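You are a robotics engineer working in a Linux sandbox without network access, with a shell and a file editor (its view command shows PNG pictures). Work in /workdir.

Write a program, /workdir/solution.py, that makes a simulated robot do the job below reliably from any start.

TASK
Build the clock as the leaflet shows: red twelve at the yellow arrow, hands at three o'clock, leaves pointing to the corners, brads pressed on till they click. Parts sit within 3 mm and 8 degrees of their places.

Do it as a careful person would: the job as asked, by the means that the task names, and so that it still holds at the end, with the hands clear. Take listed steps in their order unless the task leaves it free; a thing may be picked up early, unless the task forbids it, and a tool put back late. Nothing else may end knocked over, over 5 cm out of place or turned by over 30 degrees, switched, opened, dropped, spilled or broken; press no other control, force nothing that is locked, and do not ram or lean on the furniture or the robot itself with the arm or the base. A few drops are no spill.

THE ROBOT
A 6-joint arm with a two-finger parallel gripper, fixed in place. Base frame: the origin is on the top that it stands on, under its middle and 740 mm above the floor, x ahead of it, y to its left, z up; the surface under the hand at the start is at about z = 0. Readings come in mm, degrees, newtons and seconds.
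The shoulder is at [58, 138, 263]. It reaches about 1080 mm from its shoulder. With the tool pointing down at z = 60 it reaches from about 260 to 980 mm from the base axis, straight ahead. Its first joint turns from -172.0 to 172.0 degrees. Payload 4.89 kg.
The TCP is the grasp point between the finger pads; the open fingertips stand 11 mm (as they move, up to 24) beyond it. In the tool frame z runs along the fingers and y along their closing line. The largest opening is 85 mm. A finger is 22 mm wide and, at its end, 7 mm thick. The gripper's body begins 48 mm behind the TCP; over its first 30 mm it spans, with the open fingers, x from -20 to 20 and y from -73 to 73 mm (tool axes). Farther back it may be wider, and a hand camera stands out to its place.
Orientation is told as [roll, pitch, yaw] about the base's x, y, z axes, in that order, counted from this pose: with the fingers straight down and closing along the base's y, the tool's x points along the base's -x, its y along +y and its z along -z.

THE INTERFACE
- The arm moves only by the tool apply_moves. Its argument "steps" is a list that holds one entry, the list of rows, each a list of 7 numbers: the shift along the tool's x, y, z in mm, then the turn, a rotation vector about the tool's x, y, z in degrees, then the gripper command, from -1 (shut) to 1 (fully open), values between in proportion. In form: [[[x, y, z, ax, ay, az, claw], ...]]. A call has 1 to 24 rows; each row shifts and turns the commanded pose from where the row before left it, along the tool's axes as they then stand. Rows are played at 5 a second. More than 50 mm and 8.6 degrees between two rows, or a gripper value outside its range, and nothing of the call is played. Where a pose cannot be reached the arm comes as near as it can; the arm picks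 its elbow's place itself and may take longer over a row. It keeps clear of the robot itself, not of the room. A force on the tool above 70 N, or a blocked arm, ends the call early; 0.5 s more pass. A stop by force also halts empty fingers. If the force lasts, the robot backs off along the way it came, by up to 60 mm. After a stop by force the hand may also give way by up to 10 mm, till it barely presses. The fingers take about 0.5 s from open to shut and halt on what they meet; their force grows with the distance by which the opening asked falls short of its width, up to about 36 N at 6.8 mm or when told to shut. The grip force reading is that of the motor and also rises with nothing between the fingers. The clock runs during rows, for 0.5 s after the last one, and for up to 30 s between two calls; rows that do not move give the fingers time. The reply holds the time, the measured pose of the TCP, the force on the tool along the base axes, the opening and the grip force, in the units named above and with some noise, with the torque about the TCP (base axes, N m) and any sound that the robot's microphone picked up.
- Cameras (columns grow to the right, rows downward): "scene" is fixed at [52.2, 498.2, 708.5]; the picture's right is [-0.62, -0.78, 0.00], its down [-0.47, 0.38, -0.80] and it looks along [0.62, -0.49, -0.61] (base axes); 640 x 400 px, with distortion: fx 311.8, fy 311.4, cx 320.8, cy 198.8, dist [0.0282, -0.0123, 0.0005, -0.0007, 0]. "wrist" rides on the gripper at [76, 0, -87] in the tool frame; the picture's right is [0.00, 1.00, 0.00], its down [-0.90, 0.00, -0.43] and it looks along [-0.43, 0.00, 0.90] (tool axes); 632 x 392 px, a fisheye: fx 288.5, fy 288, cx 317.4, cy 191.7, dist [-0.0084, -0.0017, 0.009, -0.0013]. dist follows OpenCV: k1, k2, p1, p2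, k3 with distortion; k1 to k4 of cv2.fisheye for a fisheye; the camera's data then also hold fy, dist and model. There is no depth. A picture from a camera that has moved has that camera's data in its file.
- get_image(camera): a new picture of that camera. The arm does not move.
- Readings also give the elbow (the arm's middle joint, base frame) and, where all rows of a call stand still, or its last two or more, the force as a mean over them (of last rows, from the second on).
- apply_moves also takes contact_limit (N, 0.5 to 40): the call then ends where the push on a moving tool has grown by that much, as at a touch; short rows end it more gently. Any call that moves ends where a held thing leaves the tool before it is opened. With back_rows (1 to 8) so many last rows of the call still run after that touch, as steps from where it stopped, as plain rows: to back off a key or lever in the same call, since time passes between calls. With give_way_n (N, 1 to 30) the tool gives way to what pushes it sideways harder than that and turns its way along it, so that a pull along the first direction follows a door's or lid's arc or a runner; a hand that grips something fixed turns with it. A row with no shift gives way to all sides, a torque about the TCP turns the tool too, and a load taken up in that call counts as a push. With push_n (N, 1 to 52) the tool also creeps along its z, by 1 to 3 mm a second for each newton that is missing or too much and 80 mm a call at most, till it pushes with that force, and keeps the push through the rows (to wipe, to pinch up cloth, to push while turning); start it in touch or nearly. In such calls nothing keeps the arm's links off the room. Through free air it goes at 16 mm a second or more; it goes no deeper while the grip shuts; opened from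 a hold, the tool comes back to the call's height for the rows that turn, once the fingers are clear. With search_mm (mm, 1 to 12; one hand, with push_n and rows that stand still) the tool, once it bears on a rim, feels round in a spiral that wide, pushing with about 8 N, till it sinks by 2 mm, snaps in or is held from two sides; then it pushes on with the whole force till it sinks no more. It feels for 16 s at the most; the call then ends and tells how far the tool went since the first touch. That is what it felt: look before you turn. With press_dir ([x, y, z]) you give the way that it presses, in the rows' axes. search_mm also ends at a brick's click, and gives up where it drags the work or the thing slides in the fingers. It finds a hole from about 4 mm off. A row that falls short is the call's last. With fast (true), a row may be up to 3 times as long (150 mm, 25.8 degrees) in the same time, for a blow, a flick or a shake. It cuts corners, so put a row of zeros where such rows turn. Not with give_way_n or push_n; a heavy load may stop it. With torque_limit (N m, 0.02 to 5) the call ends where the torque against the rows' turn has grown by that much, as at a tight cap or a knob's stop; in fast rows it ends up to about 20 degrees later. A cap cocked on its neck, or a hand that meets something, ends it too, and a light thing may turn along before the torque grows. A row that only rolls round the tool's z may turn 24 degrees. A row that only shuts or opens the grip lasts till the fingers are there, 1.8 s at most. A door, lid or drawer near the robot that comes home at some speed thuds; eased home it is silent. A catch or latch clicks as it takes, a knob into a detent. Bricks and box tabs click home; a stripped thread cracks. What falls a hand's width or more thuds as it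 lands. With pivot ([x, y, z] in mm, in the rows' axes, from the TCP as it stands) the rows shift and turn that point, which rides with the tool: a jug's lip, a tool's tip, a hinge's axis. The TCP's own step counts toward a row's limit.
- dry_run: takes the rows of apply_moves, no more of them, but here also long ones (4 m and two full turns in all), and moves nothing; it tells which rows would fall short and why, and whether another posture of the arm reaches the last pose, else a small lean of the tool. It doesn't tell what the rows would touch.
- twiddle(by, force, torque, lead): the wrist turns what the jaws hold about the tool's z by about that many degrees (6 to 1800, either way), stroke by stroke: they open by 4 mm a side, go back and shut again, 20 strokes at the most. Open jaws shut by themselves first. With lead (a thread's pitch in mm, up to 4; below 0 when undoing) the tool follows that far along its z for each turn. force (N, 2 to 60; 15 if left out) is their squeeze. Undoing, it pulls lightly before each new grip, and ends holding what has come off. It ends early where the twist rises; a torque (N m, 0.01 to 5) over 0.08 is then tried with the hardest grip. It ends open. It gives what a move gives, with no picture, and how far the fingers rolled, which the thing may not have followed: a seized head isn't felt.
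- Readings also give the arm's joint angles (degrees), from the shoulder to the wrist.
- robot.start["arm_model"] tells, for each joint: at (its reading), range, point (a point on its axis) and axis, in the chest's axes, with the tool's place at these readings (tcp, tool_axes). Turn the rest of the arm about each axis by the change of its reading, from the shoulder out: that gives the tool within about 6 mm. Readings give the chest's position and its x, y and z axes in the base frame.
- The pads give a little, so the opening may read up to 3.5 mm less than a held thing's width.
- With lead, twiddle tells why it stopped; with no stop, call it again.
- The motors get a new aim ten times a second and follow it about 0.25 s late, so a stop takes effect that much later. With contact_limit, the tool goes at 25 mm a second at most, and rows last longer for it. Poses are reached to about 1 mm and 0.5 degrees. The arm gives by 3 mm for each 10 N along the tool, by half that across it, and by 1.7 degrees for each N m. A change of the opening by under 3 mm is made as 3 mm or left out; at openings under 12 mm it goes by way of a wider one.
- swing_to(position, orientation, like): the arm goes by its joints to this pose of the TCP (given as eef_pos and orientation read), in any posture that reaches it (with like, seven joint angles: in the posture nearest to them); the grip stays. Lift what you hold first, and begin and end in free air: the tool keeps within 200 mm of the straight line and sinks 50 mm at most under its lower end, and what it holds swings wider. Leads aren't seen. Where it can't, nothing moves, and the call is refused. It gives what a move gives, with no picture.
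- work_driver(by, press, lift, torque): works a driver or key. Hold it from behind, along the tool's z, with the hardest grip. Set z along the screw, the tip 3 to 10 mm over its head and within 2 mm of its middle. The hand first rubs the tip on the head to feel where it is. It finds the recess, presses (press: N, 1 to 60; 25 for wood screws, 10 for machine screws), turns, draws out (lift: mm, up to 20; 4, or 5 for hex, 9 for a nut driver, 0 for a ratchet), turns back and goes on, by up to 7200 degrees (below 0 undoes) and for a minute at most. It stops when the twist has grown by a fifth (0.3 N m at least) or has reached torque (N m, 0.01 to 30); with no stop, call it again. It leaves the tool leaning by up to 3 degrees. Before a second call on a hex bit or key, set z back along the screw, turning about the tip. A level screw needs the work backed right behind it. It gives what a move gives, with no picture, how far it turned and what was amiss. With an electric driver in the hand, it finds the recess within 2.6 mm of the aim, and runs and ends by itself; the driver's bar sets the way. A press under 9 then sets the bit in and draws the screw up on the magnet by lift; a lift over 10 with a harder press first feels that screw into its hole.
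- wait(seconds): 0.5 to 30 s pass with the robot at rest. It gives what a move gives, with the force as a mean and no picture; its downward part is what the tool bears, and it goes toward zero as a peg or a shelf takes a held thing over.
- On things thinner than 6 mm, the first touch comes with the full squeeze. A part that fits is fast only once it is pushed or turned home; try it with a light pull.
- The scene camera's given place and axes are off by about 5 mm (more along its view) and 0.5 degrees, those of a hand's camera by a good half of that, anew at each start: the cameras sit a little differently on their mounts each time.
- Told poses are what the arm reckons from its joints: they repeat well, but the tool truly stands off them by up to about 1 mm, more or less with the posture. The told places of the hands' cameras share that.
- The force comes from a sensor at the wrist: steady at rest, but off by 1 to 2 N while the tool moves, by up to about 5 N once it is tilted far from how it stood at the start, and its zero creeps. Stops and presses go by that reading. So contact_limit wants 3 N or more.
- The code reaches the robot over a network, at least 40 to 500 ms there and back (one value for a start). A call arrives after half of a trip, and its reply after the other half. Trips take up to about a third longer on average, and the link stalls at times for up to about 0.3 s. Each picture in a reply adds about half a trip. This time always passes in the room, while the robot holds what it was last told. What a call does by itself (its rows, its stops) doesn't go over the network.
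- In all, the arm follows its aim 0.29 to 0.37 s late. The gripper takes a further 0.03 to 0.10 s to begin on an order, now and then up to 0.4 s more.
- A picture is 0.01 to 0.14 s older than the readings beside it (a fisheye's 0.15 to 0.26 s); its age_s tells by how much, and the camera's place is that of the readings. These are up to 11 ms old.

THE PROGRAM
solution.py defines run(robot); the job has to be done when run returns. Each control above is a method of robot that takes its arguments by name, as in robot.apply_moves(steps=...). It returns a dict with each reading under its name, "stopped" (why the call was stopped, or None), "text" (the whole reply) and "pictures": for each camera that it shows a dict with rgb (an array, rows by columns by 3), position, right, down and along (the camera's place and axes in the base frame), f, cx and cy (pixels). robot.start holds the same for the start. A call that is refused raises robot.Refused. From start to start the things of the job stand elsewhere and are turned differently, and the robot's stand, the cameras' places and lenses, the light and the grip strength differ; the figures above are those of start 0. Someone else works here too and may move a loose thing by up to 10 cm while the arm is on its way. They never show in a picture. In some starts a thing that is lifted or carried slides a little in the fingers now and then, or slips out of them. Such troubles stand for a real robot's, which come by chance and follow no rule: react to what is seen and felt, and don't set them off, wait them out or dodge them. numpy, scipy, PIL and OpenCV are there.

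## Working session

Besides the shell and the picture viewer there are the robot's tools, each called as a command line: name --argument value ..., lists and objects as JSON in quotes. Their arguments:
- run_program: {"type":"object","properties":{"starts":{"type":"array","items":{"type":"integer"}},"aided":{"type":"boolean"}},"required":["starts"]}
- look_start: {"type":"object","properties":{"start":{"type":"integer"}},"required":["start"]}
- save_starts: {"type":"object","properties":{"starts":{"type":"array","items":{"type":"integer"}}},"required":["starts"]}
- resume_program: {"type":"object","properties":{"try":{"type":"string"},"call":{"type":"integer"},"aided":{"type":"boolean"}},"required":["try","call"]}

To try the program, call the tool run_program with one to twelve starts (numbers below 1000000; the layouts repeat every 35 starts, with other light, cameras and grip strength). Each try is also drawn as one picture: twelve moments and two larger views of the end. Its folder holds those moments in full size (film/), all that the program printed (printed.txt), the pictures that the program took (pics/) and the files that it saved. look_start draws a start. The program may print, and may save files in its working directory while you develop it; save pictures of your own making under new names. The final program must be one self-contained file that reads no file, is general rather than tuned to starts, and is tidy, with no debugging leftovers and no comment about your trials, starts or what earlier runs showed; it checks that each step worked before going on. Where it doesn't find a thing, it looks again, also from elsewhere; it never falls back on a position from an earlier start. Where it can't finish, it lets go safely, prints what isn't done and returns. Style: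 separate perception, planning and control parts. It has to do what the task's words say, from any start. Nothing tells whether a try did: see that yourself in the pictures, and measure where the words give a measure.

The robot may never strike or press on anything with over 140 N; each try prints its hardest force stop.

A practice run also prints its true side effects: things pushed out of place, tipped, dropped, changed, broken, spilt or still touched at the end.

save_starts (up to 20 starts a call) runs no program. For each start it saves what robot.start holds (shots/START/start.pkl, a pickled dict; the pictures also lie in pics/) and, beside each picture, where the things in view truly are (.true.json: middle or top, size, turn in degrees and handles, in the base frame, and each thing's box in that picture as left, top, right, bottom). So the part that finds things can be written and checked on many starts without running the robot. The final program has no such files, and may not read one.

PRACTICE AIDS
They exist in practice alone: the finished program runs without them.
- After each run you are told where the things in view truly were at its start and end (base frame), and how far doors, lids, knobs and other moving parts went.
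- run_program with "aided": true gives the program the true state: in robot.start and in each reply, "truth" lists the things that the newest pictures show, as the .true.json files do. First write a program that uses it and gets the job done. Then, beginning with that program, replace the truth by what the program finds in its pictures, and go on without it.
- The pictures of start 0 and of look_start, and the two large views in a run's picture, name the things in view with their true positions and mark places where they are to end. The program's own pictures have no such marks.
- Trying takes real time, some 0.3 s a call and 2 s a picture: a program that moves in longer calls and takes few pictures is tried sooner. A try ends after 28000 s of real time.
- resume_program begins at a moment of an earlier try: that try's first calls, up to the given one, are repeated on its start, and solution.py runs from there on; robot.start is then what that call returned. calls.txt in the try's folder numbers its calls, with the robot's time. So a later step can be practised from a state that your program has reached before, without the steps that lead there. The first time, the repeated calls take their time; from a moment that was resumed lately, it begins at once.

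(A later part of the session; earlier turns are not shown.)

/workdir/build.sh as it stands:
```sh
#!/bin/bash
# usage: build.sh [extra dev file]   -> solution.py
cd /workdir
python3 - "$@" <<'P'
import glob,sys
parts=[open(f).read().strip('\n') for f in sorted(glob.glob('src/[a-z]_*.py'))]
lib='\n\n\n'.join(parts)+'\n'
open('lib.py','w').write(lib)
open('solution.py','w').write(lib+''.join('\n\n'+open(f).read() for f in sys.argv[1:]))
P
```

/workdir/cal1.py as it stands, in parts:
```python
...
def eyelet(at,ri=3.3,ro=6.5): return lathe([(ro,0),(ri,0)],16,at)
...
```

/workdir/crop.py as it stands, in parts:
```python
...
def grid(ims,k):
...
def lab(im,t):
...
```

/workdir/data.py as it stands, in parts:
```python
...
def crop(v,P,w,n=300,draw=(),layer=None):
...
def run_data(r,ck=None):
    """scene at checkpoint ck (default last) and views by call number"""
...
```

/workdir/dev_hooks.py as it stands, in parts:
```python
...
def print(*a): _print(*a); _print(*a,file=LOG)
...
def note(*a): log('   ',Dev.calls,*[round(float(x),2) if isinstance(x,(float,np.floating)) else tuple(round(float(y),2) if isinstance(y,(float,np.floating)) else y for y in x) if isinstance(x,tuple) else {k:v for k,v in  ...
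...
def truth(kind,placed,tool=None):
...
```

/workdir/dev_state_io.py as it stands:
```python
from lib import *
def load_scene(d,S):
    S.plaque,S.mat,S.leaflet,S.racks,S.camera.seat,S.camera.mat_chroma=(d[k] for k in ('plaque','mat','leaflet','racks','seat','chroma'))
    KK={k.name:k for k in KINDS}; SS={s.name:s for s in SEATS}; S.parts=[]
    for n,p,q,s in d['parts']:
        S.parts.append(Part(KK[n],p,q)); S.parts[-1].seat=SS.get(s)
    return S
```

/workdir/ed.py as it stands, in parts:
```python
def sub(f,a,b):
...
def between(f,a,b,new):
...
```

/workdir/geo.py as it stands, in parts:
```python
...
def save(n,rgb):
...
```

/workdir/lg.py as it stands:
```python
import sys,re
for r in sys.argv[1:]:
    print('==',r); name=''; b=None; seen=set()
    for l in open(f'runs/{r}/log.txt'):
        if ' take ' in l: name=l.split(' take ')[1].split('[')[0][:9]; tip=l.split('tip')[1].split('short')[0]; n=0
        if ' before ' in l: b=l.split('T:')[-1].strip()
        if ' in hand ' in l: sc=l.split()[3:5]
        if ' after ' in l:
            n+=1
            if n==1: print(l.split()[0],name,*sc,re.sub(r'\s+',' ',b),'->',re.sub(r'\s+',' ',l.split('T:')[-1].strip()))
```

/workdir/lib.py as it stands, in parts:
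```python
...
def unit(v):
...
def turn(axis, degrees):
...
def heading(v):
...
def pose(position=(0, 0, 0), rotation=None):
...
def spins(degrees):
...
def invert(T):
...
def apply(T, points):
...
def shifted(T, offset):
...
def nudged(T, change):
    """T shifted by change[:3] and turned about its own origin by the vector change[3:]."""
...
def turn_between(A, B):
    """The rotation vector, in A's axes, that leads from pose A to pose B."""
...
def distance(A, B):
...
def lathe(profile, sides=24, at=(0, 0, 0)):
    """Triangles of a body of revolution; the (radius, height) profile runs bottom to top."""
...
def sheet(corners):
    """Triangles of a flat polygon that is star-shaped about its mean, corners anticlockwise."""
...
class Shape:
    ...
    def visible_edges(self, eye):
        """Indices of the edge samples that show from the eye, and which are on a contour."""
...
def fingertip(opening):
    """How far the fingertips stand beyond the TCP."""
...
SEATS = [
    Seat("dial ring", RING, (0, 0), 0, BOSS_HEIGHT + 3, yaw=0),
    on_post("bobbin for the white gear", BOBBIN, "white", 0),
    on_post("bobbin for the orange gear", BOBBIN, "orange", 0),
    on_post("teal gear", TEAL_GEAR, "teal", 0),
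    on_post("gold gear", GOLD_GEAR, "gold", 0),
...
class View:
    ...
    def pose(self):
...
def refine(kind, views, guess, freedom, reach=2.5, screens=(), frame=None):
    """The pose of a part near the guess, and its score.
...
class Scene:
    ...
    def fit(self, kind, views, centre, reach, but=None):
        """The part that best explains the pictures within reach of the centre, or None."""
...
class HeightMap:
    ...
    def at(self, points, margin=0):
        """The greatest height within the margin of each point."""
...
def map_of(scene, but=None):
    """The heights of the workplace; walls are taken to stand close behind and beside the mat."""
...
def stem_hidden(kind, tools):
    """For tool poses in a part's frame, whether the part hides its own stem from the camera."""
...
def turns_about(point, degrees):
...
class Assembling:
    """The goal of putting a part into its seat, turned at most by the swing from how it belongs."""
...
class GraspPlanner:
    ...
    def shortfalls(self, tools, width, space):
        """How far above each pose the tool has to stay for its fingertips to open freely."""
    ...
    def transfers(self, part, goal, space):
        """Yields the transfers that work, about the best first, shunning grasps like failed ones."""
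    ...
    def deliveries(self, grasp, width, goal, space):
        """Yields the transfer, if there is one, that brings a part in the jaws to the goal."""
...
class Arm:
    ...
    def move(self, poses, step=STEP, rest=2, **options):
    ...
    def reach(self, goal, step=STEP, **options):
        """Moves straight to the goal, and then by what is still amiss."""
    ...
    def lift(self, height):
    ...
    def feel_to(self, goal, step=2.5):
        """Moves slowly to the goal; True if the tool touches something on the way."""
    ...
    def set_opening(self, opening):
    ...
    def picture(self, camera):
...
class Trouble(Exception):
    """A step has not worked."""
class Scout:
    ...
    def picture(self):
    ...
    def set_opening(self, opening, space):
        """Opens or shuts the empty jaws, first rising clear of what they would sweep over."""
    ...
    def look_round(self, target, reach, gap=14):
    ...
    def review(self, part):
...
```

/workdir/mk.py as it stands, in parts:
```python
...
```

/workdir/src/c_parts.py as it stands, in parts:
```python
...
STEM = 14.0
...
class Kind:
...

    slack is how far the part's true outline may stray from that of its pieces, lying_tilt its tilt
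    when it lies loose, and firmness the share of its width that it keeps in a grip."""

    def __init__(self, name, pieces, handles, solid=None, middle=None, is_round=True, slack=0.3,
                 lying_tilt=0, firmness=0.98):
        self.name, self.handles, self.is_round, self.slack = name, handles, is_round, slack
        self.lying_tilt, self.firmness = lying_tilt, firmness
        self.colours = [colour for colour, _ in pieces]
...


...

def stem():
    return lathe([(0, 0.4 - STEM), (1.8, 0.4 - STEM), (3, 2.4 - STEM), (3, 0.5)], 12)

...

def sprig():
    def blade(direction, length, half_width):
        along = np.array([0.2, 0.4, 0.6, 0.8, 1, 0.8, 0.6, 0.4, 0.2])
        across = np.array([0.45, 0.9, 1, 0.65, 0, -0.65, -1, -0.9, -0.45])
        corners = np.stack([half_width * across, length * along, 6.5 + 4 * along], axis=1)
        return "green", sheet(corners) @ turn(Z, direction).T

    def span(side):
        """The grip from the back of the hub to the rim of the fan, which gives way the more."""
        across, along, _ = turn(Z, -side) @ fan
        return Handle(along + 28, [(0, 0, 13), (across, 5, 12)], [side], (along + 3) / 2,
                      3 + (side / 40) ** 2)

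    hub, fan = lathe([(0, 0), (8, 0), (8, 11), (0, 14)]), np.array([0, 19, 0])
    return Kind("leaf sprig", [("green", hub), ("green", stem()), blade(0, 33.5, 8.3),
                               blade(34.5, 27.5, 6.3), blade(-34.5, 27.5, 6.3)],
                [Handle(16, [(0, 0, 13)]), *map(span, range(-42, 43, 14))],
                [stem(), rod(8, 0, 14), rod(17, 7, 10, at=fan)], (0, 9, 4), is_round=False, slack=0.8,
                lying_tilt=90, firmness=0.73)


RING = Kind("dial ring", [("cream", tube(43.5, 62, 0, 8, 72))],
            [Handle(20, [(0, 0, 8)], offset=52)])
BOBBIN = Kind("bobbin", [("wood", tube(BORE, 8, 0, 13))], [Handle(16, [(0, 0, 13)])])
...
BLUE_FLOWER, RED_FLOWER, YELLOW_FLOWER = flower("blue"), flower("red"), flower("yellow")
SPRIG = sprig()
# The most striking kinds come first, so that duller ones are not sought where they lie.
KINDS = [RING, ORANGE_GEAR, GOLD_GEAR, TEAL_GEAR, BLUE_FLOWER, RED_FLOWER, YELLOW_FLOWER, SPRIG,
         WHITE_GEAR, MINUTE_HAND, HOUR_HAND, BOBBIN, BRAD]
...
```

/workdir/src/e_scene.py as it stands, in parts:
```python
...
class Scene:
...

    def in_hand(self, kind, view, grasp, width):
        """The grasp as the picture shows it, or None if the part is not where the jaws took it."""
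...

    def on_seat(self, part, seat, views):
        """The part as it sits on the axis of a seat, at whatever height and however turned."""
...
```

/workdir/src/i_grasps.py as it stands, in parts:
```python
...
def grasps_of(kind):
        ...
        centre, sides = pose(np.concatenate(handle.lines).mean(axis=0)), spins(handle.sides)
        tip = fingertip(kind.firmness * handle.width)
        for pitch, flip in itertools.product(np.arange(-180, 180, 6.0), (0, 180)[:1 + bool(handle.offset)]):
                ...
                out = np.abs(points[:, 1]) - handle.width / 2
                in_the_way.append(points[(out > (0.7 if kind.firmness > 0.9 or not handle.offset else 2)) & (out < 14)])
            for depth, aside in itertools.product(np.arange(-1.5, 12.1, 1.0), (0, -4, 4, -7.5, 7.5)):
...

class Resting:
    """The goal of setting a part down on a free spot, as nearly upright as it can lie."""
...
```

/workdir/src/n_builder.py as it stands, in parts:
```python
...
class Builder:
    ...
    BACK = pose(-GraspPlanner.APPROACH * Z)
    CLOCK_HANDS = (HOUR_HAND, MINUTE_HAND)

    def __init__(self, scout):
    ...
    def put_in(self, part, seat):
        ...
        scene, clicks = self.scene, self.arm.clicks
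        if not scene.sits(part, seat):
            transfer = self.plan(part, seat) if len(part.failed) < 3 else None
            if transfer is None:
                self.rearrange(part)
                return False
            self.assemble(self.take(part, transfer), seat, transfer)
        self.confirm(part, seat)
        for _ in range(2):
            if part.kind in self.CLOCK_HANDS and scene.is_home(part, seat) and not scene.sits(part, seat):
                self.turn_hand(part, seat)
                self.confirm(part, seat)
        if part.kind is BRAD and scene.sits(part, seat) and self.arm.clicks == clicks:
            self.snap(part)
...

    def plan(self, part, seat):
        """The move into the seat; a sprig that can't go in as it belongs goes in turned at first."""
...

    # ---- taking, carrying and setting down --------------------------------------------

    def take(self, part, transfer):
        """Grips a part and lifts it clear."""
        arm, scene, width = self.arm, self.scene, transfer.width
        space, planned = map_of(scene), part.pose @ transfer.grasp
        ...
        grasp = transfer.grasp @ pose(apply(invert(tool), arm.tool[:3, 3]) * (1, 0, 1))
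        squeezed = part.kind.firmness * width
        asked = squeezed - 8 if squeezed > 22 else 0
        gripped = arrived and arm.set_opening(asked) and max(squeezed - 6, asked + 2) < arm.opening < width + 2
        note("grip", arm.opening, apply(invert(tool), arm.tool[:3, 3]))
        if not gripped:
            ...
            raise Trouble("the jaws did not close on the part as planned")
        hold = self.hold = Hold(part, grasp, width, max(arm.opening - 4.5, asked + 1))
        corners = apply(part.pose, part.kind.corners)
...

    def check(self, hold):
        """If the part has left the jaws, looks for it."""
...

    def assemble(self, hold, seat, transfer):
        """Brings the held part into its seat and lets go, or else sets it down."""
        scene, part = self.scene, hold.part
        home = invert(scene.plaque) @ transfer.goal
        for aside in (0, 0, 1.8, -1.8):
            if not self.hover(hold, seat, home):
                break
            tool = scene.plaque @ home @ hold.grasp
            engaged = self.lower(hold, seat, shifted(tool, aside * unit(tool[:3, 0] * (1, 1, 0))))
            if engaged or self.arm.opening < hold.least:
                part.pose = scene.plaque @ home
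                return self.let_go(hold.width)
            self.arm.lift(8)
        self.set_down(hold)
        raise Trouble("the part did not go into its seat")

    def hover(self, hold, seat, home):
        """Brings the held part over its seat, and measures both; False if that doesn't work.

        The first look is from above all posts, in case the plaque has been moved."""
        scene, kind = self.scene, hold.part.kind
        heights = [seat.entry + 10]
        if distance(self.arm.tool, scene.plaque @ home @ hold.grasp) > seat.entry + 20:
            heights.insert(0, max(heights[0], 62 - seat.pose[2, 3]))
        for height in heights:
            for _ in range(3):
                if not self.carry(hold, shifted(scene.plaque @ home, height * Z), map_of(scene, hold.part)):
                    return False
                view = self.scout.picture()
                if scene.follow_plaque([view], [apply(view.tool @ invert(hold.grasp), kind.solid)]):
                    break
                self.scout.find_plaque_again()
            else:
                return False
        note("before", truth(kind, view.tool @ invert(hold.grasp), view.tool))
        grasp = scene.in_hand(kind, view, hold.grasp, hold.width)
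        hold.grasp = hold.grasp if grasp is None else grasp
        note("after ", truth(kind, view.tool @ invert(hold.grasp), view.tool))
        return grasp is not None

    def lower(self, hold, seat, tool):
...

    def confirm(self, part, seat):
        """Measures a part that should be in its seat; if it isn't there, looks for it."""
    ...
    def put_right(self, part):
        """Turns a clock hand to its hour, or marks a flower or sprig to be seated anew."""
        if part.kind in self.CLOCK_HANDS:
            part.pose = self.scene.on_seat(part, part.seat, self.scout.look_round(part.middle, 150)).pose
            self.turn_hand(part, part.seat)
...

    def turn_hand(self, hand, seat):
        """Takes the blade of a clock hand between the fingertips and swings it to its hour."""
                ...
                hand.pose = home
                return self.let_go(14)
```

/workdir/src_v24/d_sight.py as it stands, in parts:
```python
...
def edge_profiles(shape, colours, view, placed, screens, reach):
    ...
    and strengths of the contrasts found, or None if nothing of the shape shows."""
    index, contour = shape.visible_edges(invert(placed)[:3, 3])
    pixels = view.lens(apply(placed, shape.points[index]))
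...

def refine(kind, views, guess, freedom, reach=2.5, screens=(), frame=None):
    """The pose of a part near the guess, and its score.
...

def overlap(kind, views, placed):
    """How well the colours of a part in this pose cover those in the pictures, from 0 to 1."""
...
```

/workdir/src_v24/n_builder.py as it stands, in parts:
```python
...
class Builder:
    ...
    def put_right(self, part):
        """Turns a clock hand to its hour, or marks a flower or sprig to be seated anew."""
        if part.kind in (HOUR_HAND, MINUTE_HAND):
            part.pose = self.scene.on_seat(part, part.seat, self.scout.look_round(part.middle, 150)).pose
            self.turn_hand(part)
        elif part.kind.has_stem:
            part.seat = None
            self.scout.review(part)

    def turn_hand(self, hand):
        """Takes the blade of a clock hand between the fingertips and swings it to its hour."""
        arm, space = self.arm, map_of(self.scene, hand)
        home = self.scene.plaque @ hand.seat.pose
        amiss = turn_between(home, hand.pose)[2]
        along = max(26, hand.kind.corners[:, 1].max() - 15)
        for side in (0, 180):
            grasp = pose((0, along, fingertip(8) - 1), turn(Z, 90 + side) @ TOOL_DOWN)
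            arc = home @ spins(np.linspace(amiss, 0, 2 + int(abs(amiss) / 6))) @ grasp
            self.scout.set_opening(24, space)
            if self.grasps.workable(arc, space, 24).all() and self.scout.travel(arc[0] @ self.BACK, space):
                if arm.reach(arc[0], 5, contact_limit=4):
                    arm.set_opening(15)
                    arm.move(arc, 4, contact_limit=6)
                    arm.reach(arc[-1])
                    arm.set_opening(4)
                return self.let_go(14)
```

View /workdir/v/a.png

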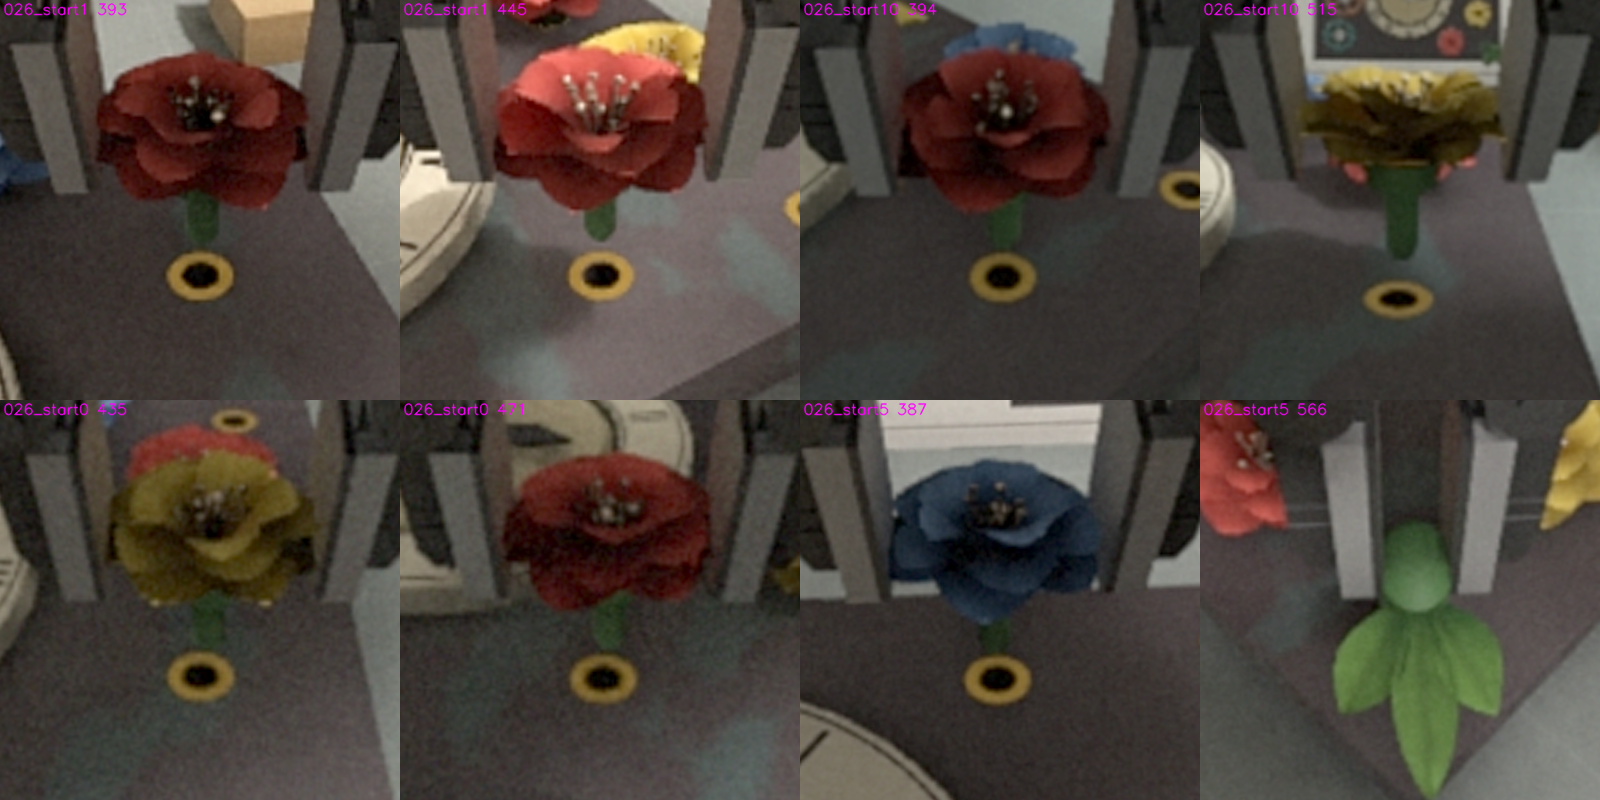

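```bash
cd /workdir && python3 lg.py 026_start5 026_start1 026_start10 026_start0 | grep -vE "flow|leaf|red f|blue|yellow|brad" | sed 's/yaw+0.0//g; s/  */ /g'; for r in 026_start5 026_start1 026_start10 026_start0; do awk '/blue flower t=/{exit} /^==/{printf "\n%s %s:", $3,$4} / height /{printf " %s", $3}' runs/$r/log.txt | tr '\n' ' '; echo; done; sed -n 1,22p src/g_kinematics.py
```

```text
== 026_start5
69 dial ring 0.68 0.84 [-0.5 0.5 -0.4] yaw-2.1 tilt 1/1 -> [ 0.3 -0.5 -0.4] yaw-2.1 tilt 1/1
90 bobbin 0.39 0.8 [-0.3 0.2 -0.5] tilt 0/0 -> [-0.1 0.1 -0.5] tilt 0/0
115 bobbin 0.39 0.45 [ 0.6 -0.5 -0.4] tilt 178/180 -> [ 1.1 -0.5 -0.4] tilt 178/180
138 teal gear 0.31 0.67 [ 1.1 -0.3 -0.1] tilt 1/1 -> [ 1.2 -0.5 -0.1] tilt 1/1
154 gold gear 0.28 0.47 [ 1. -0.4 -0.6] tilt 0/0 -> [ 0.6 -0.6 -0.6] tilt 0/0
172 white gea 0.3 0.66 [0.2 0.4 0.5] tilt 0/0 -> [-0.1 0.2 0.5] tilt 0/0
189 orange ge 0.26 0.39 [-0.1 0.4 0.6] tilt 1/0 -> [0.3 0.1 0.6] tilt 1/0
214 hour hand 0.47 0.69 [-0.9 0.4 -0.1] yaw-0.9 tilt 0/0 -> [ 0.4 0.4 -0.1] yaw-0.4 tilt 0/0
236 minute ha 0.54 0.61 [-0.6 0.5 -0.5] yaw-1.0 tilt 1/0 -> [-0.2 0.4 -0.5] yaw-0.2 tilt 1/0
== 026_start1
64 dial ring 0.59 0.79 [-1.6 -0.5 -0.2] yaw-2.1 tilt 0/0 -> [-1.5 -0.1 -0.2] yaw-2.1 tilt 0/0
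79 bobbin 0.58 0.84 [-1.9 -0.2 -0.9] tilt 0/0 -> [-1.5 -0.1 -0.9] tilt 0/0
95 bobbin 0.6 0.75 [-1.7 -0.2 -1.6] tilt 0/0 -> [-0.2 -0.2 -1.6] tilt 0/0
126 teal gear 0.32 0.68 [-1.9 -0.7 -0.1] tilt 0/0 -> [-1.9 -0.4 -0.1] tilt 0/0
142 gold gear 0.3 0.47 [-1.8 -0.1 -0.4] tilt 1/1 -> [-1.7 0.1 -0.4] tilt 1/1
169 white gea 0.32 0.66 [-1.7 -0.3 0.9] tilt 0/0 -> [-1.8 -0.2 0.9] tilt 0/0
192 orange ge 0.3 0.45 [-2.3 -0.6 0.6] tilt 1/0 -> [-2. -0.4 0.6] tilt 1/0
217 hour hand 0.51 0.69 [ 0.4 -0.2 -0.3] yaw-4.9 tilt 1/0 -> [-0.4 -1.3 -0.3] yaw-0.5 tilt 1/0
238 minute ha 0.54 0.6 [ 2.3 1.8 -0. ] yaw-4.9 tilt 0/0 -> [ 2.3 -0.6 -0. ] yaw+0.8 tilt 0/0
== 026_start10
72 dial ring 0.61 0.78 [-0.5 -0.7 -0.3] yaw+2.1 tilt 0/0 -> [-0.4 -0.1 -0.3] yaw+2.1 tilt 0/0
95 bobbin 0.6 0.78 [-0.7 -0.1 0.5] tilt 1/1 -> [-0.5 -0. 0.5] tilt 1/1
113 bobbin 0.5 0.77 [ 0.5 0.1 -0.2] tilt 0/0 -> [-0.3 0.1 -0.2] tilt 0/0
132 teal gear 0.32 0.68 [-0.2 -0.4 -0.4] tilt 0/0 -> [-0.4 -0.2 -0.4] tilt 0/0
149 gold gear 0.27 0.5 [ 0.3 0.1 -0.5] tilt 0/0 -> [ 0.5 0.2 -0.5] tilt 0/0
171 white gea 0.36 0.7 [ 0.1 0.2 -0.3] tilt 0/0 -> [ 0.4 0.3 -0.3] tilt 0/0
192 orange ge 0.32 0.45 [-1.3 0.2 0.6] tilt 1/1 -> [-1.1 -0. 0.6] tilt 1/1
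221 hour hand 0.49 0.74 [ 1.5 1. -0.2] yaw-1.1 tilt 0/0 -> [ 0.2 0.4 -0.2] yaw+0.5 tilt 0/0
241 minute ha 0.46 0.58 [ 1.1 1.5 -0.9] yaw-4.0 tilt 1/0 -> [ 1.3 -0.6 -0.9] yaw+0.9 tilt 1/0
== 026_start0
69 dial ring 0.62 0.8 [-0.3 -0.1 -0. ] yaw-4.0 tilt 0/0 -> [-0.3 -0. -0. ] yaw-4.0 tilt 0/0
84 bobbin 0.53 0.64 [ 0.8 0.1 -0.8] tilt 1/1 -> [ 0.5 0.1 -0.8] tilt 1/1
102 bobbin 0.58 0.83 [-0.1 0.7 -1.1] tilt 0/0 -> [ 0.5 0.6 -1.1] tilt 0/0
120 teal gear 0.29 0.68 [ 0.3 0.6 -0.1] tilt 0/0 -> [ 0.6 0.3 -0.1] tilt 0/0
138 gold gear 0.27 0.48 [-0.2 0.6 -0.3] tilt 0/0 -> [ 0.1 0.4 -0.3] tilt 0/0
163 white gea 0.32 0.68 [ 0.6 -0.3 -0. ] tilt 0/1 -> [ 0.2 -0.4 -0. ] tilt 0/1
182 orange ge 0.31 0.43 [0.2 0.9 0.2] tilt 2/0 -> [-0.1 0.7 0.2] tilt 2/0
204 hour hand 0.44 0.66 [0.6 1.7 0.8] yaw-7.1 tilt 3/0 -> [ 1.6 -0.6 -3.4] yaw+2.0 tilt 3/9
242 minute ha 0.46 0.58 [-0.3 3.2 0. ] yaw-7.9 tilt 0/0 -> [ 1.5 -0.5 -2. ] yaw+1.5 tilt 0/5
 dial ring: 6.12 bobbin for: 1.12 bobbin for: 7.19 teal gear: 1.65 gold gear: 1.56 white gear: 1.92 orange gear: 1.22 hour hand: 2.82 minute hand: 2.34 brad of: 2.8 2.15 brad of: 1.23 brad of: 3.87 1.24 brad of: 0.88 brad of: 1.82
 dial ring: 6.43 bobbin for: 1.44 bobbin for: 15.21 teal gear: 2.31 gold gear: 0.96 white gear: 1.61 orange gear: 1.2 hour hand: 1.58 minute hand: 1.19 brad of: 2.23 brad of: 1.1 brad of: 1.16 brad of: 1.14 brad of: 1.76
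 dial ring: 5.9 bobbin for: 2.01 bobbin for: 1.3 teal gear: 2.1 gold gear: 1.17 white gear: 1.94 orange gear: 17.12 1.46 hour hand: 1.9 minute hand: 2.3 brad of: 1.67 brad of: 1.63 brad of: 0.94 brad of: 1.49 brad of: 2.17
 dial ring: 5.55 bobbin for: 2.36 bobbin for: 1.24 teal gear: 1.88 gold gear: 1.62 white gear: 1.65 orange gear: 1.41 hour hand: 22.43 21.22 22.24 1.29 minute hand: 0.29 brad of: 2.03 brad of: 0.9 brad of: 3.2 0.94 brad of: 1.82 brad of: 2.3
class Kinematics:
    """Forward and inverse kinematics for many poses at once, from the robot's own arm model."""

    MARGIN = np.array([5, 5, 4.8, 5, 5, 7])

    def __init__(self, start):
        model = start["arm_model"]
        chest = pose(start["chest position"], np.array(start["chest axes"]).T)
        self.used = np.flatnonzero(np.linalg.norm(model["axis"], axis=1) > 0.5)
        self.axes = unit(np.array(model["axis"])[self.used]) @ chest[:3, :3].T
        self.points = apply(chest, np.array(model["point"])[self.used])
        self.home = np.array(model["at"])[self.used]
        self.limits = np.array(model["range"])[self.used]
        self.tool = chest @ pose(model["tcp"], np.array(model["tool_axes"]).T)

    def forward(self, joints):
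        """Tool poses, and a point on and the direction of each joint's axis."""
        T = np.tile(np.eye(4), (len(joints), 1, 1))
        points, axes = [], []
        for axis, point, change in zip(self.axes, self.points, (joints - self.home).T):
            points.append(T[:, :3, :3] @ point + T[:, :3, 3])
            axes.append(T[:, :3, :3] @ axis)
```

```bash
cd /workdir && rm -rf src_v26 && cp -r src src_v26 && sed -n 22,62p src/g_kinematics.py | grep -n "def yaw_of" -A6; cat > e1.py <<'EOF'
from ed import *
f='c_parts.py'
sub(f,'''    slack is how far the part's true outline may stray from that of its pieces, lying_tilt its tilt
    when it lies loose, and firmness the share of its width that it keeps in a grip."""''',
'''    slack is how far the part's true outline may stray from that of its pieces, lying_tilt its tilt
    when it lies loose, and softness by how much a grip narrows it."""''')
sub(f,"lying_tilt=0, firmness=0.98):","lying_tilt=0, softness=0.5):")
sub(f,"self.lying_tilt, self.firmness = lying_tilt, firmness","self.lying_tilt, self.softness = lying_tilt, softness")
between(f,"def sprig():","RING = Kind",'''def sprig():
    def blade(direction, length, half_width, heights):
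        along = np.array([0.2, 0.4, 0.6, 0.8, 1, 0.8, 0.6, 0.4, 0.2])
        across = np.array([0.45, 0.66, 1, 0.85, 0, -0.85, -1, -0.66, -0.45])
        arch = np.polyval(np.polyfit((0.2, 0.6, 1), heights, 2), along)
        corners = np.stack([half_width * across, length * along, arch], axis=1)
        return "green", sheet(corners) @ turn(Z, direction).T

    def span(side):
        """The grip from the back of the hub to the rim of the fan, which gives way the more."""
        across, along, _ = turn(Z, -side) @ fan
        return Handle(along + 26, [(0, 0, 13), (across, 5, 12)], [side], (along + 5) / 2,
                      3 + (side / 40) ** 2)

    hub, fan = lathe([(0, 0), (8, 0), (8, 11), (0, 14)]), np.array([0, 19, 0])
    blades = [blade(0, 36, 6.55, (7, 9, 7))] + [blade(side, 28, 7, (6, 7.5, 8)) for side in (33, -33)]
    return Kind("leaf sprig", [("green", hub), ("green", stem()), *blades],
                [Handle(16, [(0, 0, 13)]), *map(span, range(-42, 43, 14))],
                [stem(), rod(8, 0, 14), rod(17, 7, 10, at=fan)], (0, 9, 4), is_round=False, slack=0.6,
                lying_tilt=90, softness=5)


''')
sub(f,"SPRIG = sprig()\n",'''SPRIG = sprig()
STEM_TIP = Kind("stem", [("green", stem())], [])
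''')
f='i_grasps.py'
sub(f,"tip = fingertip(kind.firmness * handle.width)","tip = fingertip(handle.width - kind.softness)")
sub(f,"in_the_way.append(points[(out > (0.7 if kind.firmness > 0.9 or not handle.offset else 2)) & (out < 14)])",
 "in_the_way.append(points[(out > (2 if kind is SPRIG and handle.offset else 0.7)) & (out < 14)])")
sub(f,'''class Resting:''','''class Turning(Assembling):
    """The goal of turning a part round in its seat, held at the seat's axis."""

    def aim(self, grasps):
        goals, costs = super().aim(grasps)
        off_axis = np.abs(np.sum(grasps[:, :3, 1] * grasps[:, :3, 3], axis=1))
        return goals, np.where(off_axis < 1, costs, np.inf)


class Resting:''')
EOF
cat ed.py; python3 e1.py; grep -n "def yaw_of" -A8 src/g_kinematics.py; grep -n "def tool_pose" -A8 src/g_kinematics.py
```

```text
33:def yaw_of(tools):
34-    """The turn of tool poses about their own axis, counted from the upright pose."""
35-    R = tools[..., :3, :3] @ TOOL_DOWN
36-    return np.degrees(np.arctan2(R[..., 1, 0] - R[..., 0, 1], R[..., 0, 0] + R[..., 1, 1]))
37-
38-
39-def tool_pose(position, yaw, direction=-Z):
def sub(f,a,b):
    f='src/'+f if not f.startswith(('src/','dev')) else f
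    s=open(f).read(); assert s.count(a)==1,(f,s.count(a),a); open(f,'w').write(s.replace(a,b))
def between(f,a,b,new):
    f='src/'+f if not f.startswith(('src/','dev')) else f
    s=open(f).read(); i=s.index(a); j=s.index(b,i) if b else len(s); open(f,'w').write(s[:i]+new+s[j:])
54:def yaw_of(tools):
55-    """The turn of tool poses about their own axis, counted from the upright pose."""
56-    R = tools[..., :3, :3] @ TOOL_DOWN
57-    return np.degrees(np.arctan2(R[..., 1, 0] - R[..., 0, 1], R[..., 0, 0] + R[..., 1, 1]))
58-
59-
60-def tool_pose(position, yaw, direction=-Z):
61-    """A tool that points in a direction and is turned by yaw about it."""
62-    return pose(position, turn_onto(-Z, direction) @ turn(Z, yaw) @ TOOL_DOWN)
60:def tool_pose(position, yaw, direction=-Z):
61-    """A tool that points in a direction and is turned by yaw about it."""
62-    return pose(position, turn_onto(-Z, direction) @ turn(Z, yaw) @ TOOL_DOWN)
```

```bash
cd /workdir && ./build.sh >/dev/null 2>&1; cat > t.py <<'EOF'
from data import *
import lib; lib.note=lambda *a:None
ims=[];ov=[]
for r,ck,n,T in [('026_start5',510,566,None),('026_start5',510,528,'s'),('026_start5',484,502,'u'),('026_start5',510,518,'l')]:
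    S,V=run_data(r,ck); v=V[n]
    if T is None: P=shifted(S.plaque@SEATS[19].pose,24*Z)
    elif T=='s': P=shifted(S.plaque@SEATS[19].pose,24*Z)@pose(rotation=turn(Z,45))
    elif T=='u': P=shifted(S.plaque@SEATS[18].pose,24*Z)
    else: P=[p for p in S.parts if p.kind is SPRIG and p.seat is None][0].pose
    if T=='l': P=S.fit(SPRIG,[V[k] for k in V.numbers if 510<k<=518],apply(P,SPRIG.middle),10).pose
    else:
        P=max((refine(SPRIG,[v],P@pose(rotation=turn(Z,a)),[3,3,0,0,0,10],4) for a in (0,15,-15)),key=lambda f:f[1]); print(P[1]); P=P[0]
    c=apply(P,(0,10,0))
    ims.append(lab(crop(v,c,66,400),f'{r} {n}')); ov.append(crop(v,c,66,400,[(SPRIG,P)]))
save("v/a.png",grid(ims+ov,4))
EOF
OMP_NUM_THREADS=1 python3 t.py
```

```text
0.24533089105484418
0.2700520923468
0.36257543404447595
```

View /workdir/v/a.png

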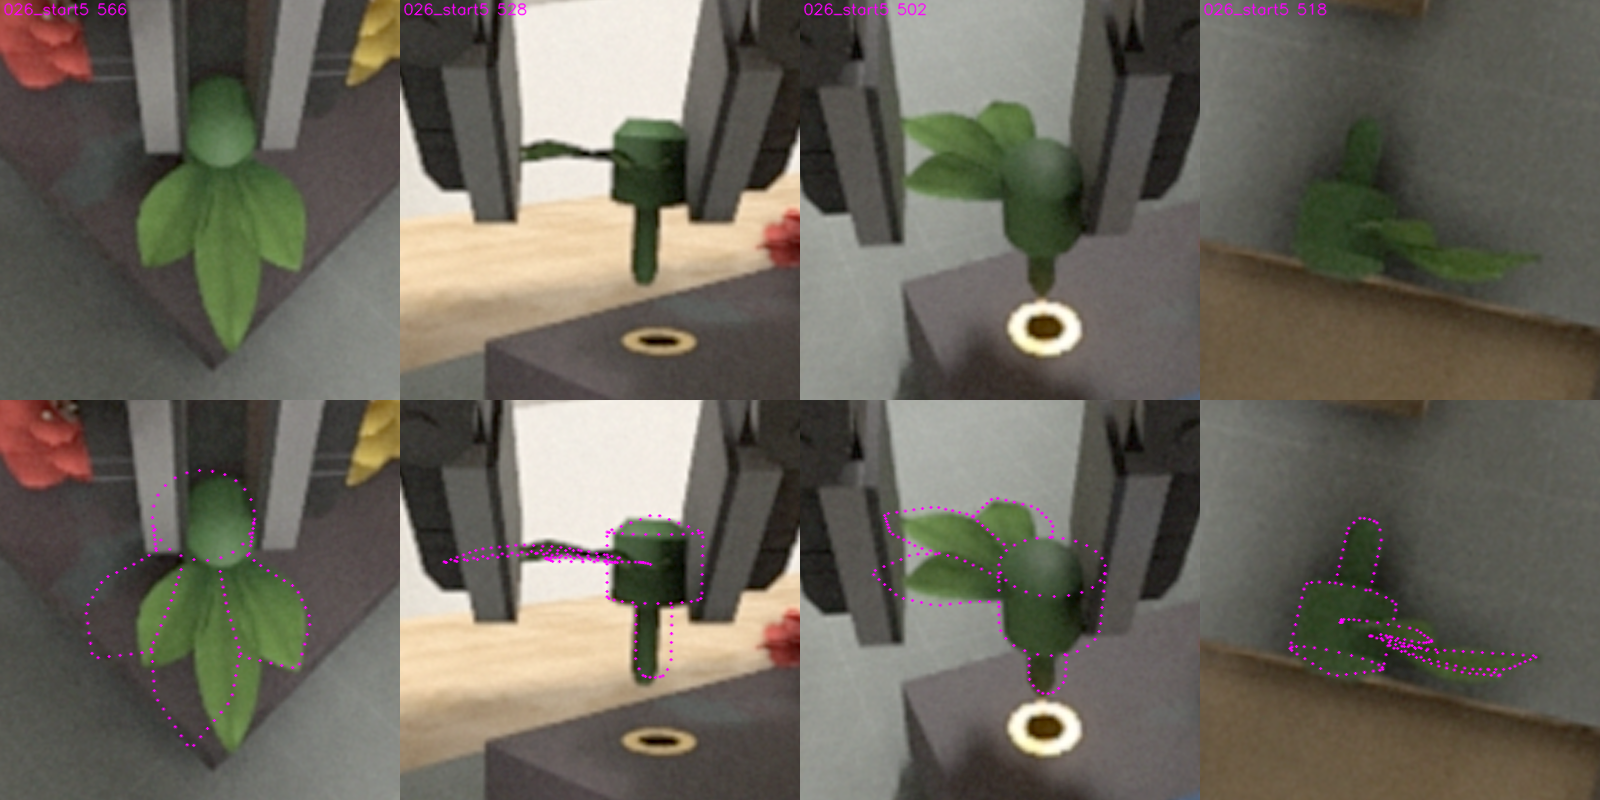

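```bash
cd /workdir && cat > e2.py <<'EOF'
from ed import *
f='d_sight.py'
sub(f,"shape.visible_edges(invert(placed)[:3, 3])","shape.visible_edges(np.linalg.inv(placed)[:3, 3])")
between(f,"def refine(","def overlap(",'''def refine(kind, views, guess, freedom, reach=2.5, screens=(), frame=None, squash=np.eye(4)):
    """The pose of a part near the guess, and its score.

    freedom (mm and degrees) is along and about the axes of the frame, or else about the base's
    axes through the part's middle. squash is how the jaws deform the part."""
    frame = pose(apply(guess, kind.middle)) if frame is None else frame
    within = invert(frame) @ guess

    def moved(values):
        return frame @ nudged(np.eye(4), values) @ within

    widths = [w for w in (4, 2.5, 1.6, 1.0, 0.6) if kind.slack < w <= reach] + [kind.slack] * 2
    values, score = align(kind.shape, views,
                          lambda values, view: invert(view.pose) @ squash @ moved(values),
                          freedom, widths, kind.colours, screens)
    return moved(values), score


''')
f='e_scene.py'
between(f,"    def in_hand(","    def on_seat(",'''    def in_hand(self, kind, view, grasp, width, wary):
        """The grasp as the picture shows it, or None if the part is not where the jaws took it.

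        A part that may have slid is also sought lower down; a stem is found by its own outline."""
        frame = pose(apply(view.tool, (fingertip(width) - 5) * Z),
                     turn(Z, heading(view.tool[:3, 1]) - 90))
        narrowed = np.clip(view.opening / width, 0.75, 1) if kind is SPRIG else 1
        squash = view.tool @ np.diag([1, narrowed, 1, 1]) @ invert(view.tool)
        taken = invert(frame) @ view.tool @ invert(grasp)
        aside, spin = 1 if kind is SPRIG else 0.1, 0 if kind.is_round else 6

        def best(starts, freedom):
            return max((refine(kind, [view], frame @ start @ taken, freedom, 1.6, (), frame, squash)
                        for start in starts), key=lambda fit: fit[1])

        placed, score = best(spins((0, -12, 12) if kind is SPRIG else (0,)), [1, aside, 0, 0, 0, spin])
        slid, slid_score = best([pose(-drop * Z) for drop in (0, 3, 6)], [0.3, aside, 2, 0, 4, spin])
        note("in hand", score, slid_score, (placed - frame @ taken)[:3, 3] @ frame[:3, :3], turn_between(frame @ taken, placed)[2], (slid - frame @ taken)[:3, 3] @ frame[:3, :3], turn_between(frame, slid @ invert(taken)))
        if slid_score > (1.15 if wary else 1.5) * score + 0.02:
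            placed, score = slid, slid_score
        if kind.has_stem and not stem_hidden(kind, grasp[None])[0]:
            head = kind.shape.triangles[kind.shape.triangles[..., 2].min(axis=1) > 0]
            tip, tip_score = refine(STEM_TIP, [view], placed, [1, 1, 0, 0, 0, 0], 1.6,
                                    [apply(squash @ placed, head)], frame, squash)
            note("stem", tip_score, (tip - frame @ taken)[:3, 3] @ frame[:3, :3])
            placed = tip if tip_score > 0.3 else placed
        return invert(placed) @ view.tool if score > 0.15 else None

''')
f='c_parts.py'
sub(f,'''def stem():
    return lathe([(0, 0.4 - STEM), (1.8, 0.4 - STEM), (3, 2.4 - STEM), (3, 0.5)], 12)''','''def stem(top=0.5):
    return lathe([(0, 0.4 - STEM), (1.8, 0.4 - STEM), (3, 2.4 - STEM), (3, top)], 12)''')
sub(f,'[("green", stem())], [])','[("green", stem())], [], slack=0.4)')
f='n_builder.py'
between(f,"        if not scene.sits(part, seat):\n            transfer","        if part.kind is BRAD",'''        if not scene.sits(part, seat):
            transfer = self.plan(part, seat) if len(part.failed) < 3 else None
            if transfer is None:
                self.rearrange(part)
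                return False
            self.assemble(self.take(part, transfer), seat, transfer)
        self.confirm(part, seat)
        for _ in range(2):
            if scene.is_home(part, seat) and not scene.sits(part, seat) and self.turn_round(part, seat):
                self.confirm(part, seat)
''')
between(f,"    def plan(self","    # ---- taking",'''    def goals(self, seat):
        """The goals at a seat; a sprig that can't go in as it belongs goes in turned at first."""
        return [Assembling(seat, self.scene.plaque, swing)
                for swing in ((0, 45, 90) if seat.kind is SPRIG else (0,))]

    def plan(self, part, seat):
        space = map_of(self.scene, part)
        return first(transfer for goal in self.goals(seat)
                     for transfer in self.grasps.transfers(part, goal, space))

''')
sub(f,'''    def take(self, part, transfer):
        """Grips a part and lifts it clear."""
''','''    def grip(self, part, transfer):
        """Measures a part once more from close by, and shuts the jaws on it."""
''')
between(f,"        squeezed = part.kind.firmness * width","        note(\"grip\"",'''        asked, narrowest = width - 8 if width > 22 else 0, width - part.kind.softness - 5.5
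        gripped = arrived and arm.set_opening(asked) and max(narrowest, asked + 0.8) < arm.opening < width + 2
''')
between(f,"        hold = self.hold = Hold(","    def check(",'''        self.hold = Hold(part, grasp, width, max(arm.opening - 4.5, asked + 0.5))
        return self.hold

    def take(self, part, transfer):
        """Grips a part and lifts it clear."""
        hold, corners = self.grip(part, transfer), apply(part.pose, part.kind.corners)
        self.arm.lift(10 + max(0, map_of(self.scene, part).at(corners, 3).max() - corners[:, 2].min()))
        part.close_views = []
        self.check(hold)
        return hold

''')
between(f,"    def assemble(","    def confirm(",'''    def assemble(self, hold, seat, transfer):
        """Brings the held part into its seat and lets go, or else sets it down."""
        scene, part = self.scene, hold.part
        home = invert(scene.plaque) @ transfer.goal
        for attempt, aside in enumerate((0, 0, 1.8, -1.8, 3.4, -3.4)):
            if not self.hover(hold, seat, home, attempt > 0):
                break
            tool, space = scene.plaque @ home @ hold.grasp, map_of(scene, part)
            short = self.grasps.shortfalls(tool[None], hold.width, space)[0]
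            if short > transfer.short + 2.5:
                transfer = first(other for goal in self.goals(seat)
                                 for other in self.grasps.deliveries(hold.grasp, hold.width, goal, space))
                if transfer is None or not self.carry(hold, shifted(transfer.goal, (seat.entry + 10) * Z), space):
                    break
                note("anew", short, transfer.short, turn_between(scene.plaque @ home, transfer.goal))
                home, tool, short = invert(scene.plaque) @ transfer.goal, transfer.goal @ hold.grasp, transfer.short
            engaged = self.lower(seat, shifted(tool, aside * unit(tool[:3, 0] * (1, 1, 0))), max(1.6, short))
            if engaged or self.arm.opening < hold.least:
                part.pose = scene.plaque @ home
                return self.let_go(hold.width)
            self.arm.lift(8)
        self.set_down(hold)
        raise Trouble("the part did not go into its seat")

    def hover(self, hold, seat, home, wary):
        """Brings the held part over its seat, and measures both; False if that doesn't work.

        The first look is from above all posts, in case the plaque has been moved."""
        scene, kind = self.scene, hold.part.kind
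        heights = [seat.entry + 10]
        if distance(self.arm.tool, scene.plaque @ home @ hold.grasp) > seat.entry + 20:
            heights.insert(0, max(heights[0], 62 - seat.pose[2, 3]))
        for height in heights:
            for _ in range(3):
                if not self.carry(hold, shifted(scene.plaque @ home, height * Z), map_of(scene, hold.part)):
                    return False
                view = self.scout.picture()
                if scene.follow_plaque([view], [apply(view.tool @ invert(hold.grasp), kind.solid)]):
                    break
                self.scout.find_plaque_again()
            else:
                return False
        note("before", truth(kind, view.tool @ invert(hold.grasp), view.tool))
        grasp = scene.in_hand(kind, view, hold.grasp, hold.width, wary)
        hold.grasp = hold.grasp if grasp is None else grasp
        note("after ", truth(kind, view.tool @ invert(hold.grasp), view.tool))
        return grasp is not None

    def lower(self, seat, tool, short):
        """Lowers the tool till it is so much short of this pose; True if the part engages.

        A part that has entered but rubs is pushed on a little."""
        arm = self.arm
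        arm.reach(shifted(tool, (seat.entry + 4) * Z), 5, contact_limit=4)
        note("above", (arm.tool - tool)[:2, 3])
        for _ in range(3):
            arm.feel_to(shifted(arm.tool, (tool[2, 3] + short - arm.tool[2, 3]) * Z))
            height = arm.tool[2, 3] - tool[2, 3]
            note("height", height, short, arm.reply["force"])
            if not max(short + 2, seat.entry / 2) < height < seat.entry - 2.3:
                break
        return height < np.clip(short + 2, seat.entry - 7, seat.entry - 2.5)

''')
between(f,"        if part.kind in self.CLOCK_HANDS:\n            part.pose","    def turn_hand(",'''        if part.kind in (HOUR_HAND, MINUTE_HAND):
            part.pose = self.scene.on_seat(part, part.seat, self.scout.look_round(part.middle, 150)).pose
            self.turn_round(part, part.seat)
        elif part.kind.has_stem:
            part.seat = None
            self.scout.review(part)

    def turn_round(self, part, seat):
        """Turns a part in its seat the way that it has to point; False if that can't be done."""
        if part.kind is SPRIG:
            return self.turn_sprig(part, seat)
        return part.kind is not RING and self.turn_hand(part, seat)

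    def turn_sprig(self, sprig, seat):
        """Takes a sprig by its hub and turns it in its eyelet."""
        scene, space = self.scene, map_of(self.scene, sprig)
        transfer = first(self.grasps.transfers(sprig, Turning(seat, scene.plaque), space))
        if transfer is None:
            return False
        hold = self.grip(sprig, transfer)
        askew, raised = scene.askew(sprig, seat), shifted(self.arm.tool, max(1, transfer.short) * Z)
        arc = turns_about(sprig.pose[:3, 3], np.linspace(0, -askew, 2 + int(abs(askew) / 6)))
        self.arm.move(arc @ raised, 4, contact_limit=6)
        note("turned sprig", askew, transfer.short, self.arm.reply["force"])
        sprig.pose = self.arm.tool @ invert(hold.grasp)
        self.let_go(hold.width)
        return True

''')
sub(f,"    CLOCK_HANDS = (HOUR_HAND, MINUTE_HAND)\n","")
sub(f,"                return self.let_go(14)\n","                self.let_go(14)\n                return True\n        return False\n")
f='c_parts.py'
sub(f,"def stem(top=0.5):","def stem():"); sub(f,"(3, top)], 12)","(3, 0.5)], 12)")
EOF
python3 e2.py && python3 mk.py dev_run.py 026_start5 376 && echo ok; grep -n firmness src/*.py
```

```text
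ok
```

```bash
cd /workdir && python3 mk.py dev_run.py 026_start5 484 && echo ok
```

```text
ok
```

resume_program --try "026_start5" --call 484 --aided true

```text
start 5: the program ran to its end; ended at 1607 s after 238 calls; force stops 0; side effects: none; picture: runs/027_start5/film.png
truly, at the start (base frame, mm): clock plaque middle [442.0, 53.0, 35.0], turned -135.0 degrees; cream dial ring middle [283.0, -120.0, 12.0], turned -95.0 degrees; short hour hand middle [565.0, 218.0, 13.0], turned -45.0 degrees; long minute hand middle [631.0, 285.0, 12.0], turned -45.0 degrees; gold gear middle [682.0, 95.0, 14.0], turned -135.0 degrees; teal gear middle [610.0, 147.0, 14.0], turned -55.0 degrees; orange gear middle [779.0, 153.0, 14.0], turned 36.0 degrees; wooden bobbin middle [765.0, 344.0, 7.0], turned -43.0 degrees; white gear middle [878.0, 163.0, 6.0], turned -150.0 degrees; wooden bobbin middle [725.0, 98.0, 15.0], turned 142.0 degrees; red cast flower middle [385.0, -216.0, 28.0], turned -135.0 degrees; yellow cast flower middle [264.0, -341.0, 24.0], turned 88.0 degrees; red cast flower middle [381.0, -341.0, 16.0], turned 171.0 degrees; blue cast flower middle [435.0, -166.0, 28.0], turned -135.0 degrees; green leaf sprig middle [173.0, -193.0, 26.0], turned 135.0 degrees; green leaf sprig middle [212.0, -294.0, 22.0], turned -44.0 degrees
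truly, at the end (base frame, mm): clock plaque middle [442.0, 53.0, 35.0], turned -135.0 degrees; cream dial ring middle [442.0, 52.0, 32.0], turned -137.0 degrees; short hour hand middle [433.0, 44.0, 42.0], turned 132.0 degrees; long minute hand middle [458.0, 37.0, 51.0], turned -137.0 degrees; gold gear middle [548.0, 85.0, 34.0], turned -137.0 degrees; teal gear middle [468.0, 161.0, 34.0], turned -60.0 degrees; orange gear middle [502.0, 118.0, 47.0], turned 38.0 degrees; white gear middle [529.0, 43.0, 47.0], turned -160.0 degrees; red cast flower middle [392.0, -36.0, 30.0], turned -163.0 degrees; yellow cast flower middle [355.0, 2.0, 30.0], turned -62.0 degrees; red cast flower middle [353.0, 58.0, 30.0], turned 68.0 degrees; blue cast flower middle [448.0, -38.0, 30.0], turned -166.0 degrees; green leaf sprig middle [536.0, 303.0, 22.0], turned -144.0 degrees; green leaf sprig middle [204.0, -341.0, 12.0], turned 18.0 degrees; silver brad middle [442.0, 53.0, 63.0], turned -150.0 degrees; silver brad middle [548.0, 85.0, 47.0], turned 79.0 degrees
upper leaves: the jaws did not close on the part as planned
upper leaves: the jaws did not close on the part as planned
upper leaves: the jaws did not close on the part as planned
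upper leaves: the jaws did not close on the part as planned
upper leaves: the jaws did not close on the part as planned
upper leaves: the jaws did not close on the part as planned
upper leaves: the jaws did not close on the part as planned
upper leaves: the jaws did not close on the part as planned
upper leaves: the jaws did not close on the part as planned
upper leaves: the jaws did not close on the part as planned
upper leaves: the jaws did not close on the part as planned
upper leaves: the jaws did not close on the part as planned
upper leaves: the jaws did not close on the part as planned
FAILED the upper leaves could not be put in place
```

```bash
cd /workdir && grep -E "take|grip" runs/027_start5/log.txt | sed -E 's/ +/ /g' | cut -c1-140 | head -40
```

```text
 491 take leaf sprig [ 184.38 -183.4 25.97] 0.0 w 42.78 5.5 tilt 18.0 18.01 tip [-1.56 11.5 4.42] short 0.01
 497 grip 35.2 [-0.28 0.39 -0.35]
 505 take leaf sprig [ 183.37 -184.18 26.29] 0.0 w 40.12 4.0 tilt 24.0 23.99 tip [ 0.81 13.59 5.24] short 0.26
 510 grip 32.6 [ 0.03 -0.3 -0.14]
 522 take leaf sprig [ 203.42 -285.35 15.85] 89.85 w 42.78 5.5 tilt 30.03 60.08 tip [6.12 9.08 4.74] short 5.86
 527 grip 35.5 [-0.3 0.16 -0.06]
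 534 take leaf sprig [ 206.11 -287.14 16.08] 89.73 w 42.78 5.5 tilt 41.73 48.08 tip [ 4.27 10.06 5.24] short 3.98
 539 grip 34.6 [ 0.81 0.43 -0.31]
 546 take leaf sprig [ 183.32 -183.44 26.27] 0.0 w 40.12 4.0 tilt 24.0 23.99 tip [ 0.81 13.59 5.24] short 0.26
 554 grip 32.6 [-0.2 0.15 -0.5 ]
 562 take leaf sprig [ 183.52 -183.25 26. ] 0.0 w 16.0 5.5 tilt 60.0 30.0 tip [ 0. 5.04 12.25] short 0.0
 569 grip 11.5 [-0.01 0.43 -0.37]
 587 take leaf sprig [564.65 323.5 15.81] 89.32 w 42.78 5.5 tilt 59.33 30.08 tip [ 2.35 11.08 -0.8 ] short 7.25
 592 grip 34.9 [-0.05 -0.36 -0.1 ]
 599 take leaf sprig [562.85 321.51 15.58] 89.44 w 42.78 5.5 tilt 47.44 42.08 tip [ 3.23 10.61 0.12] short 8.19
 604 grip 34.9 [-0.12 0.22 0.13]
 611 take leaf sprig [560.78 318.8 16.29] 89.34 w 42.78 5.5 tilt 59.34 30.08 tip [ 2.35 11.08 -0.8 ] short 7.25
 618 grip 35.2 [-0.21 -0.71 -0.98]
 625 take leaf sprig [559.52 316.09 15.89] 89.58 w 42.78 5.5 tilt 1.58 0.0 tip [7.58 8.3 7.2 ] short 0.0
 631 grip 35.2 [ 0.14 -1.12 0.36]
 638 take leaf sprig [ 208.17 -288.16 15.43] 91.84 w 42.78 5.5 tilt 43.87 48.08 tip [ 3.22 10.62 0.93] short 8.29
 645 grip 35.2 [-0.5 -0.13 -0.11]
 652 take leaf sprig [ 217.85 -296.79 16.29] 89.18 w 42.78 5.5 tilt 1.63 0.0 tip [10.23 6.89 7.2 ] short 0.0
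 657 grip 35.2 [-0.01 0.14 -0.28]
 664 take leaf sprig [556.91 314.41 16.21] 89.2 w 42.78 5.5 tilt 1.2 0.0 tip [10.23 6.89 7.2 ] short 0.0
 671 grip 35.2 [0.31 0.09 0.31]
 692 take leaf sprig [ 217.85 -296.67 16.06] 89.62 w 42.78 5.5 tilt 1.26 0.0 tip [7.58 8.3 7.2 ] short 0.0
 698 grip 35.5 [-0.3 -0.02 0.15]
```

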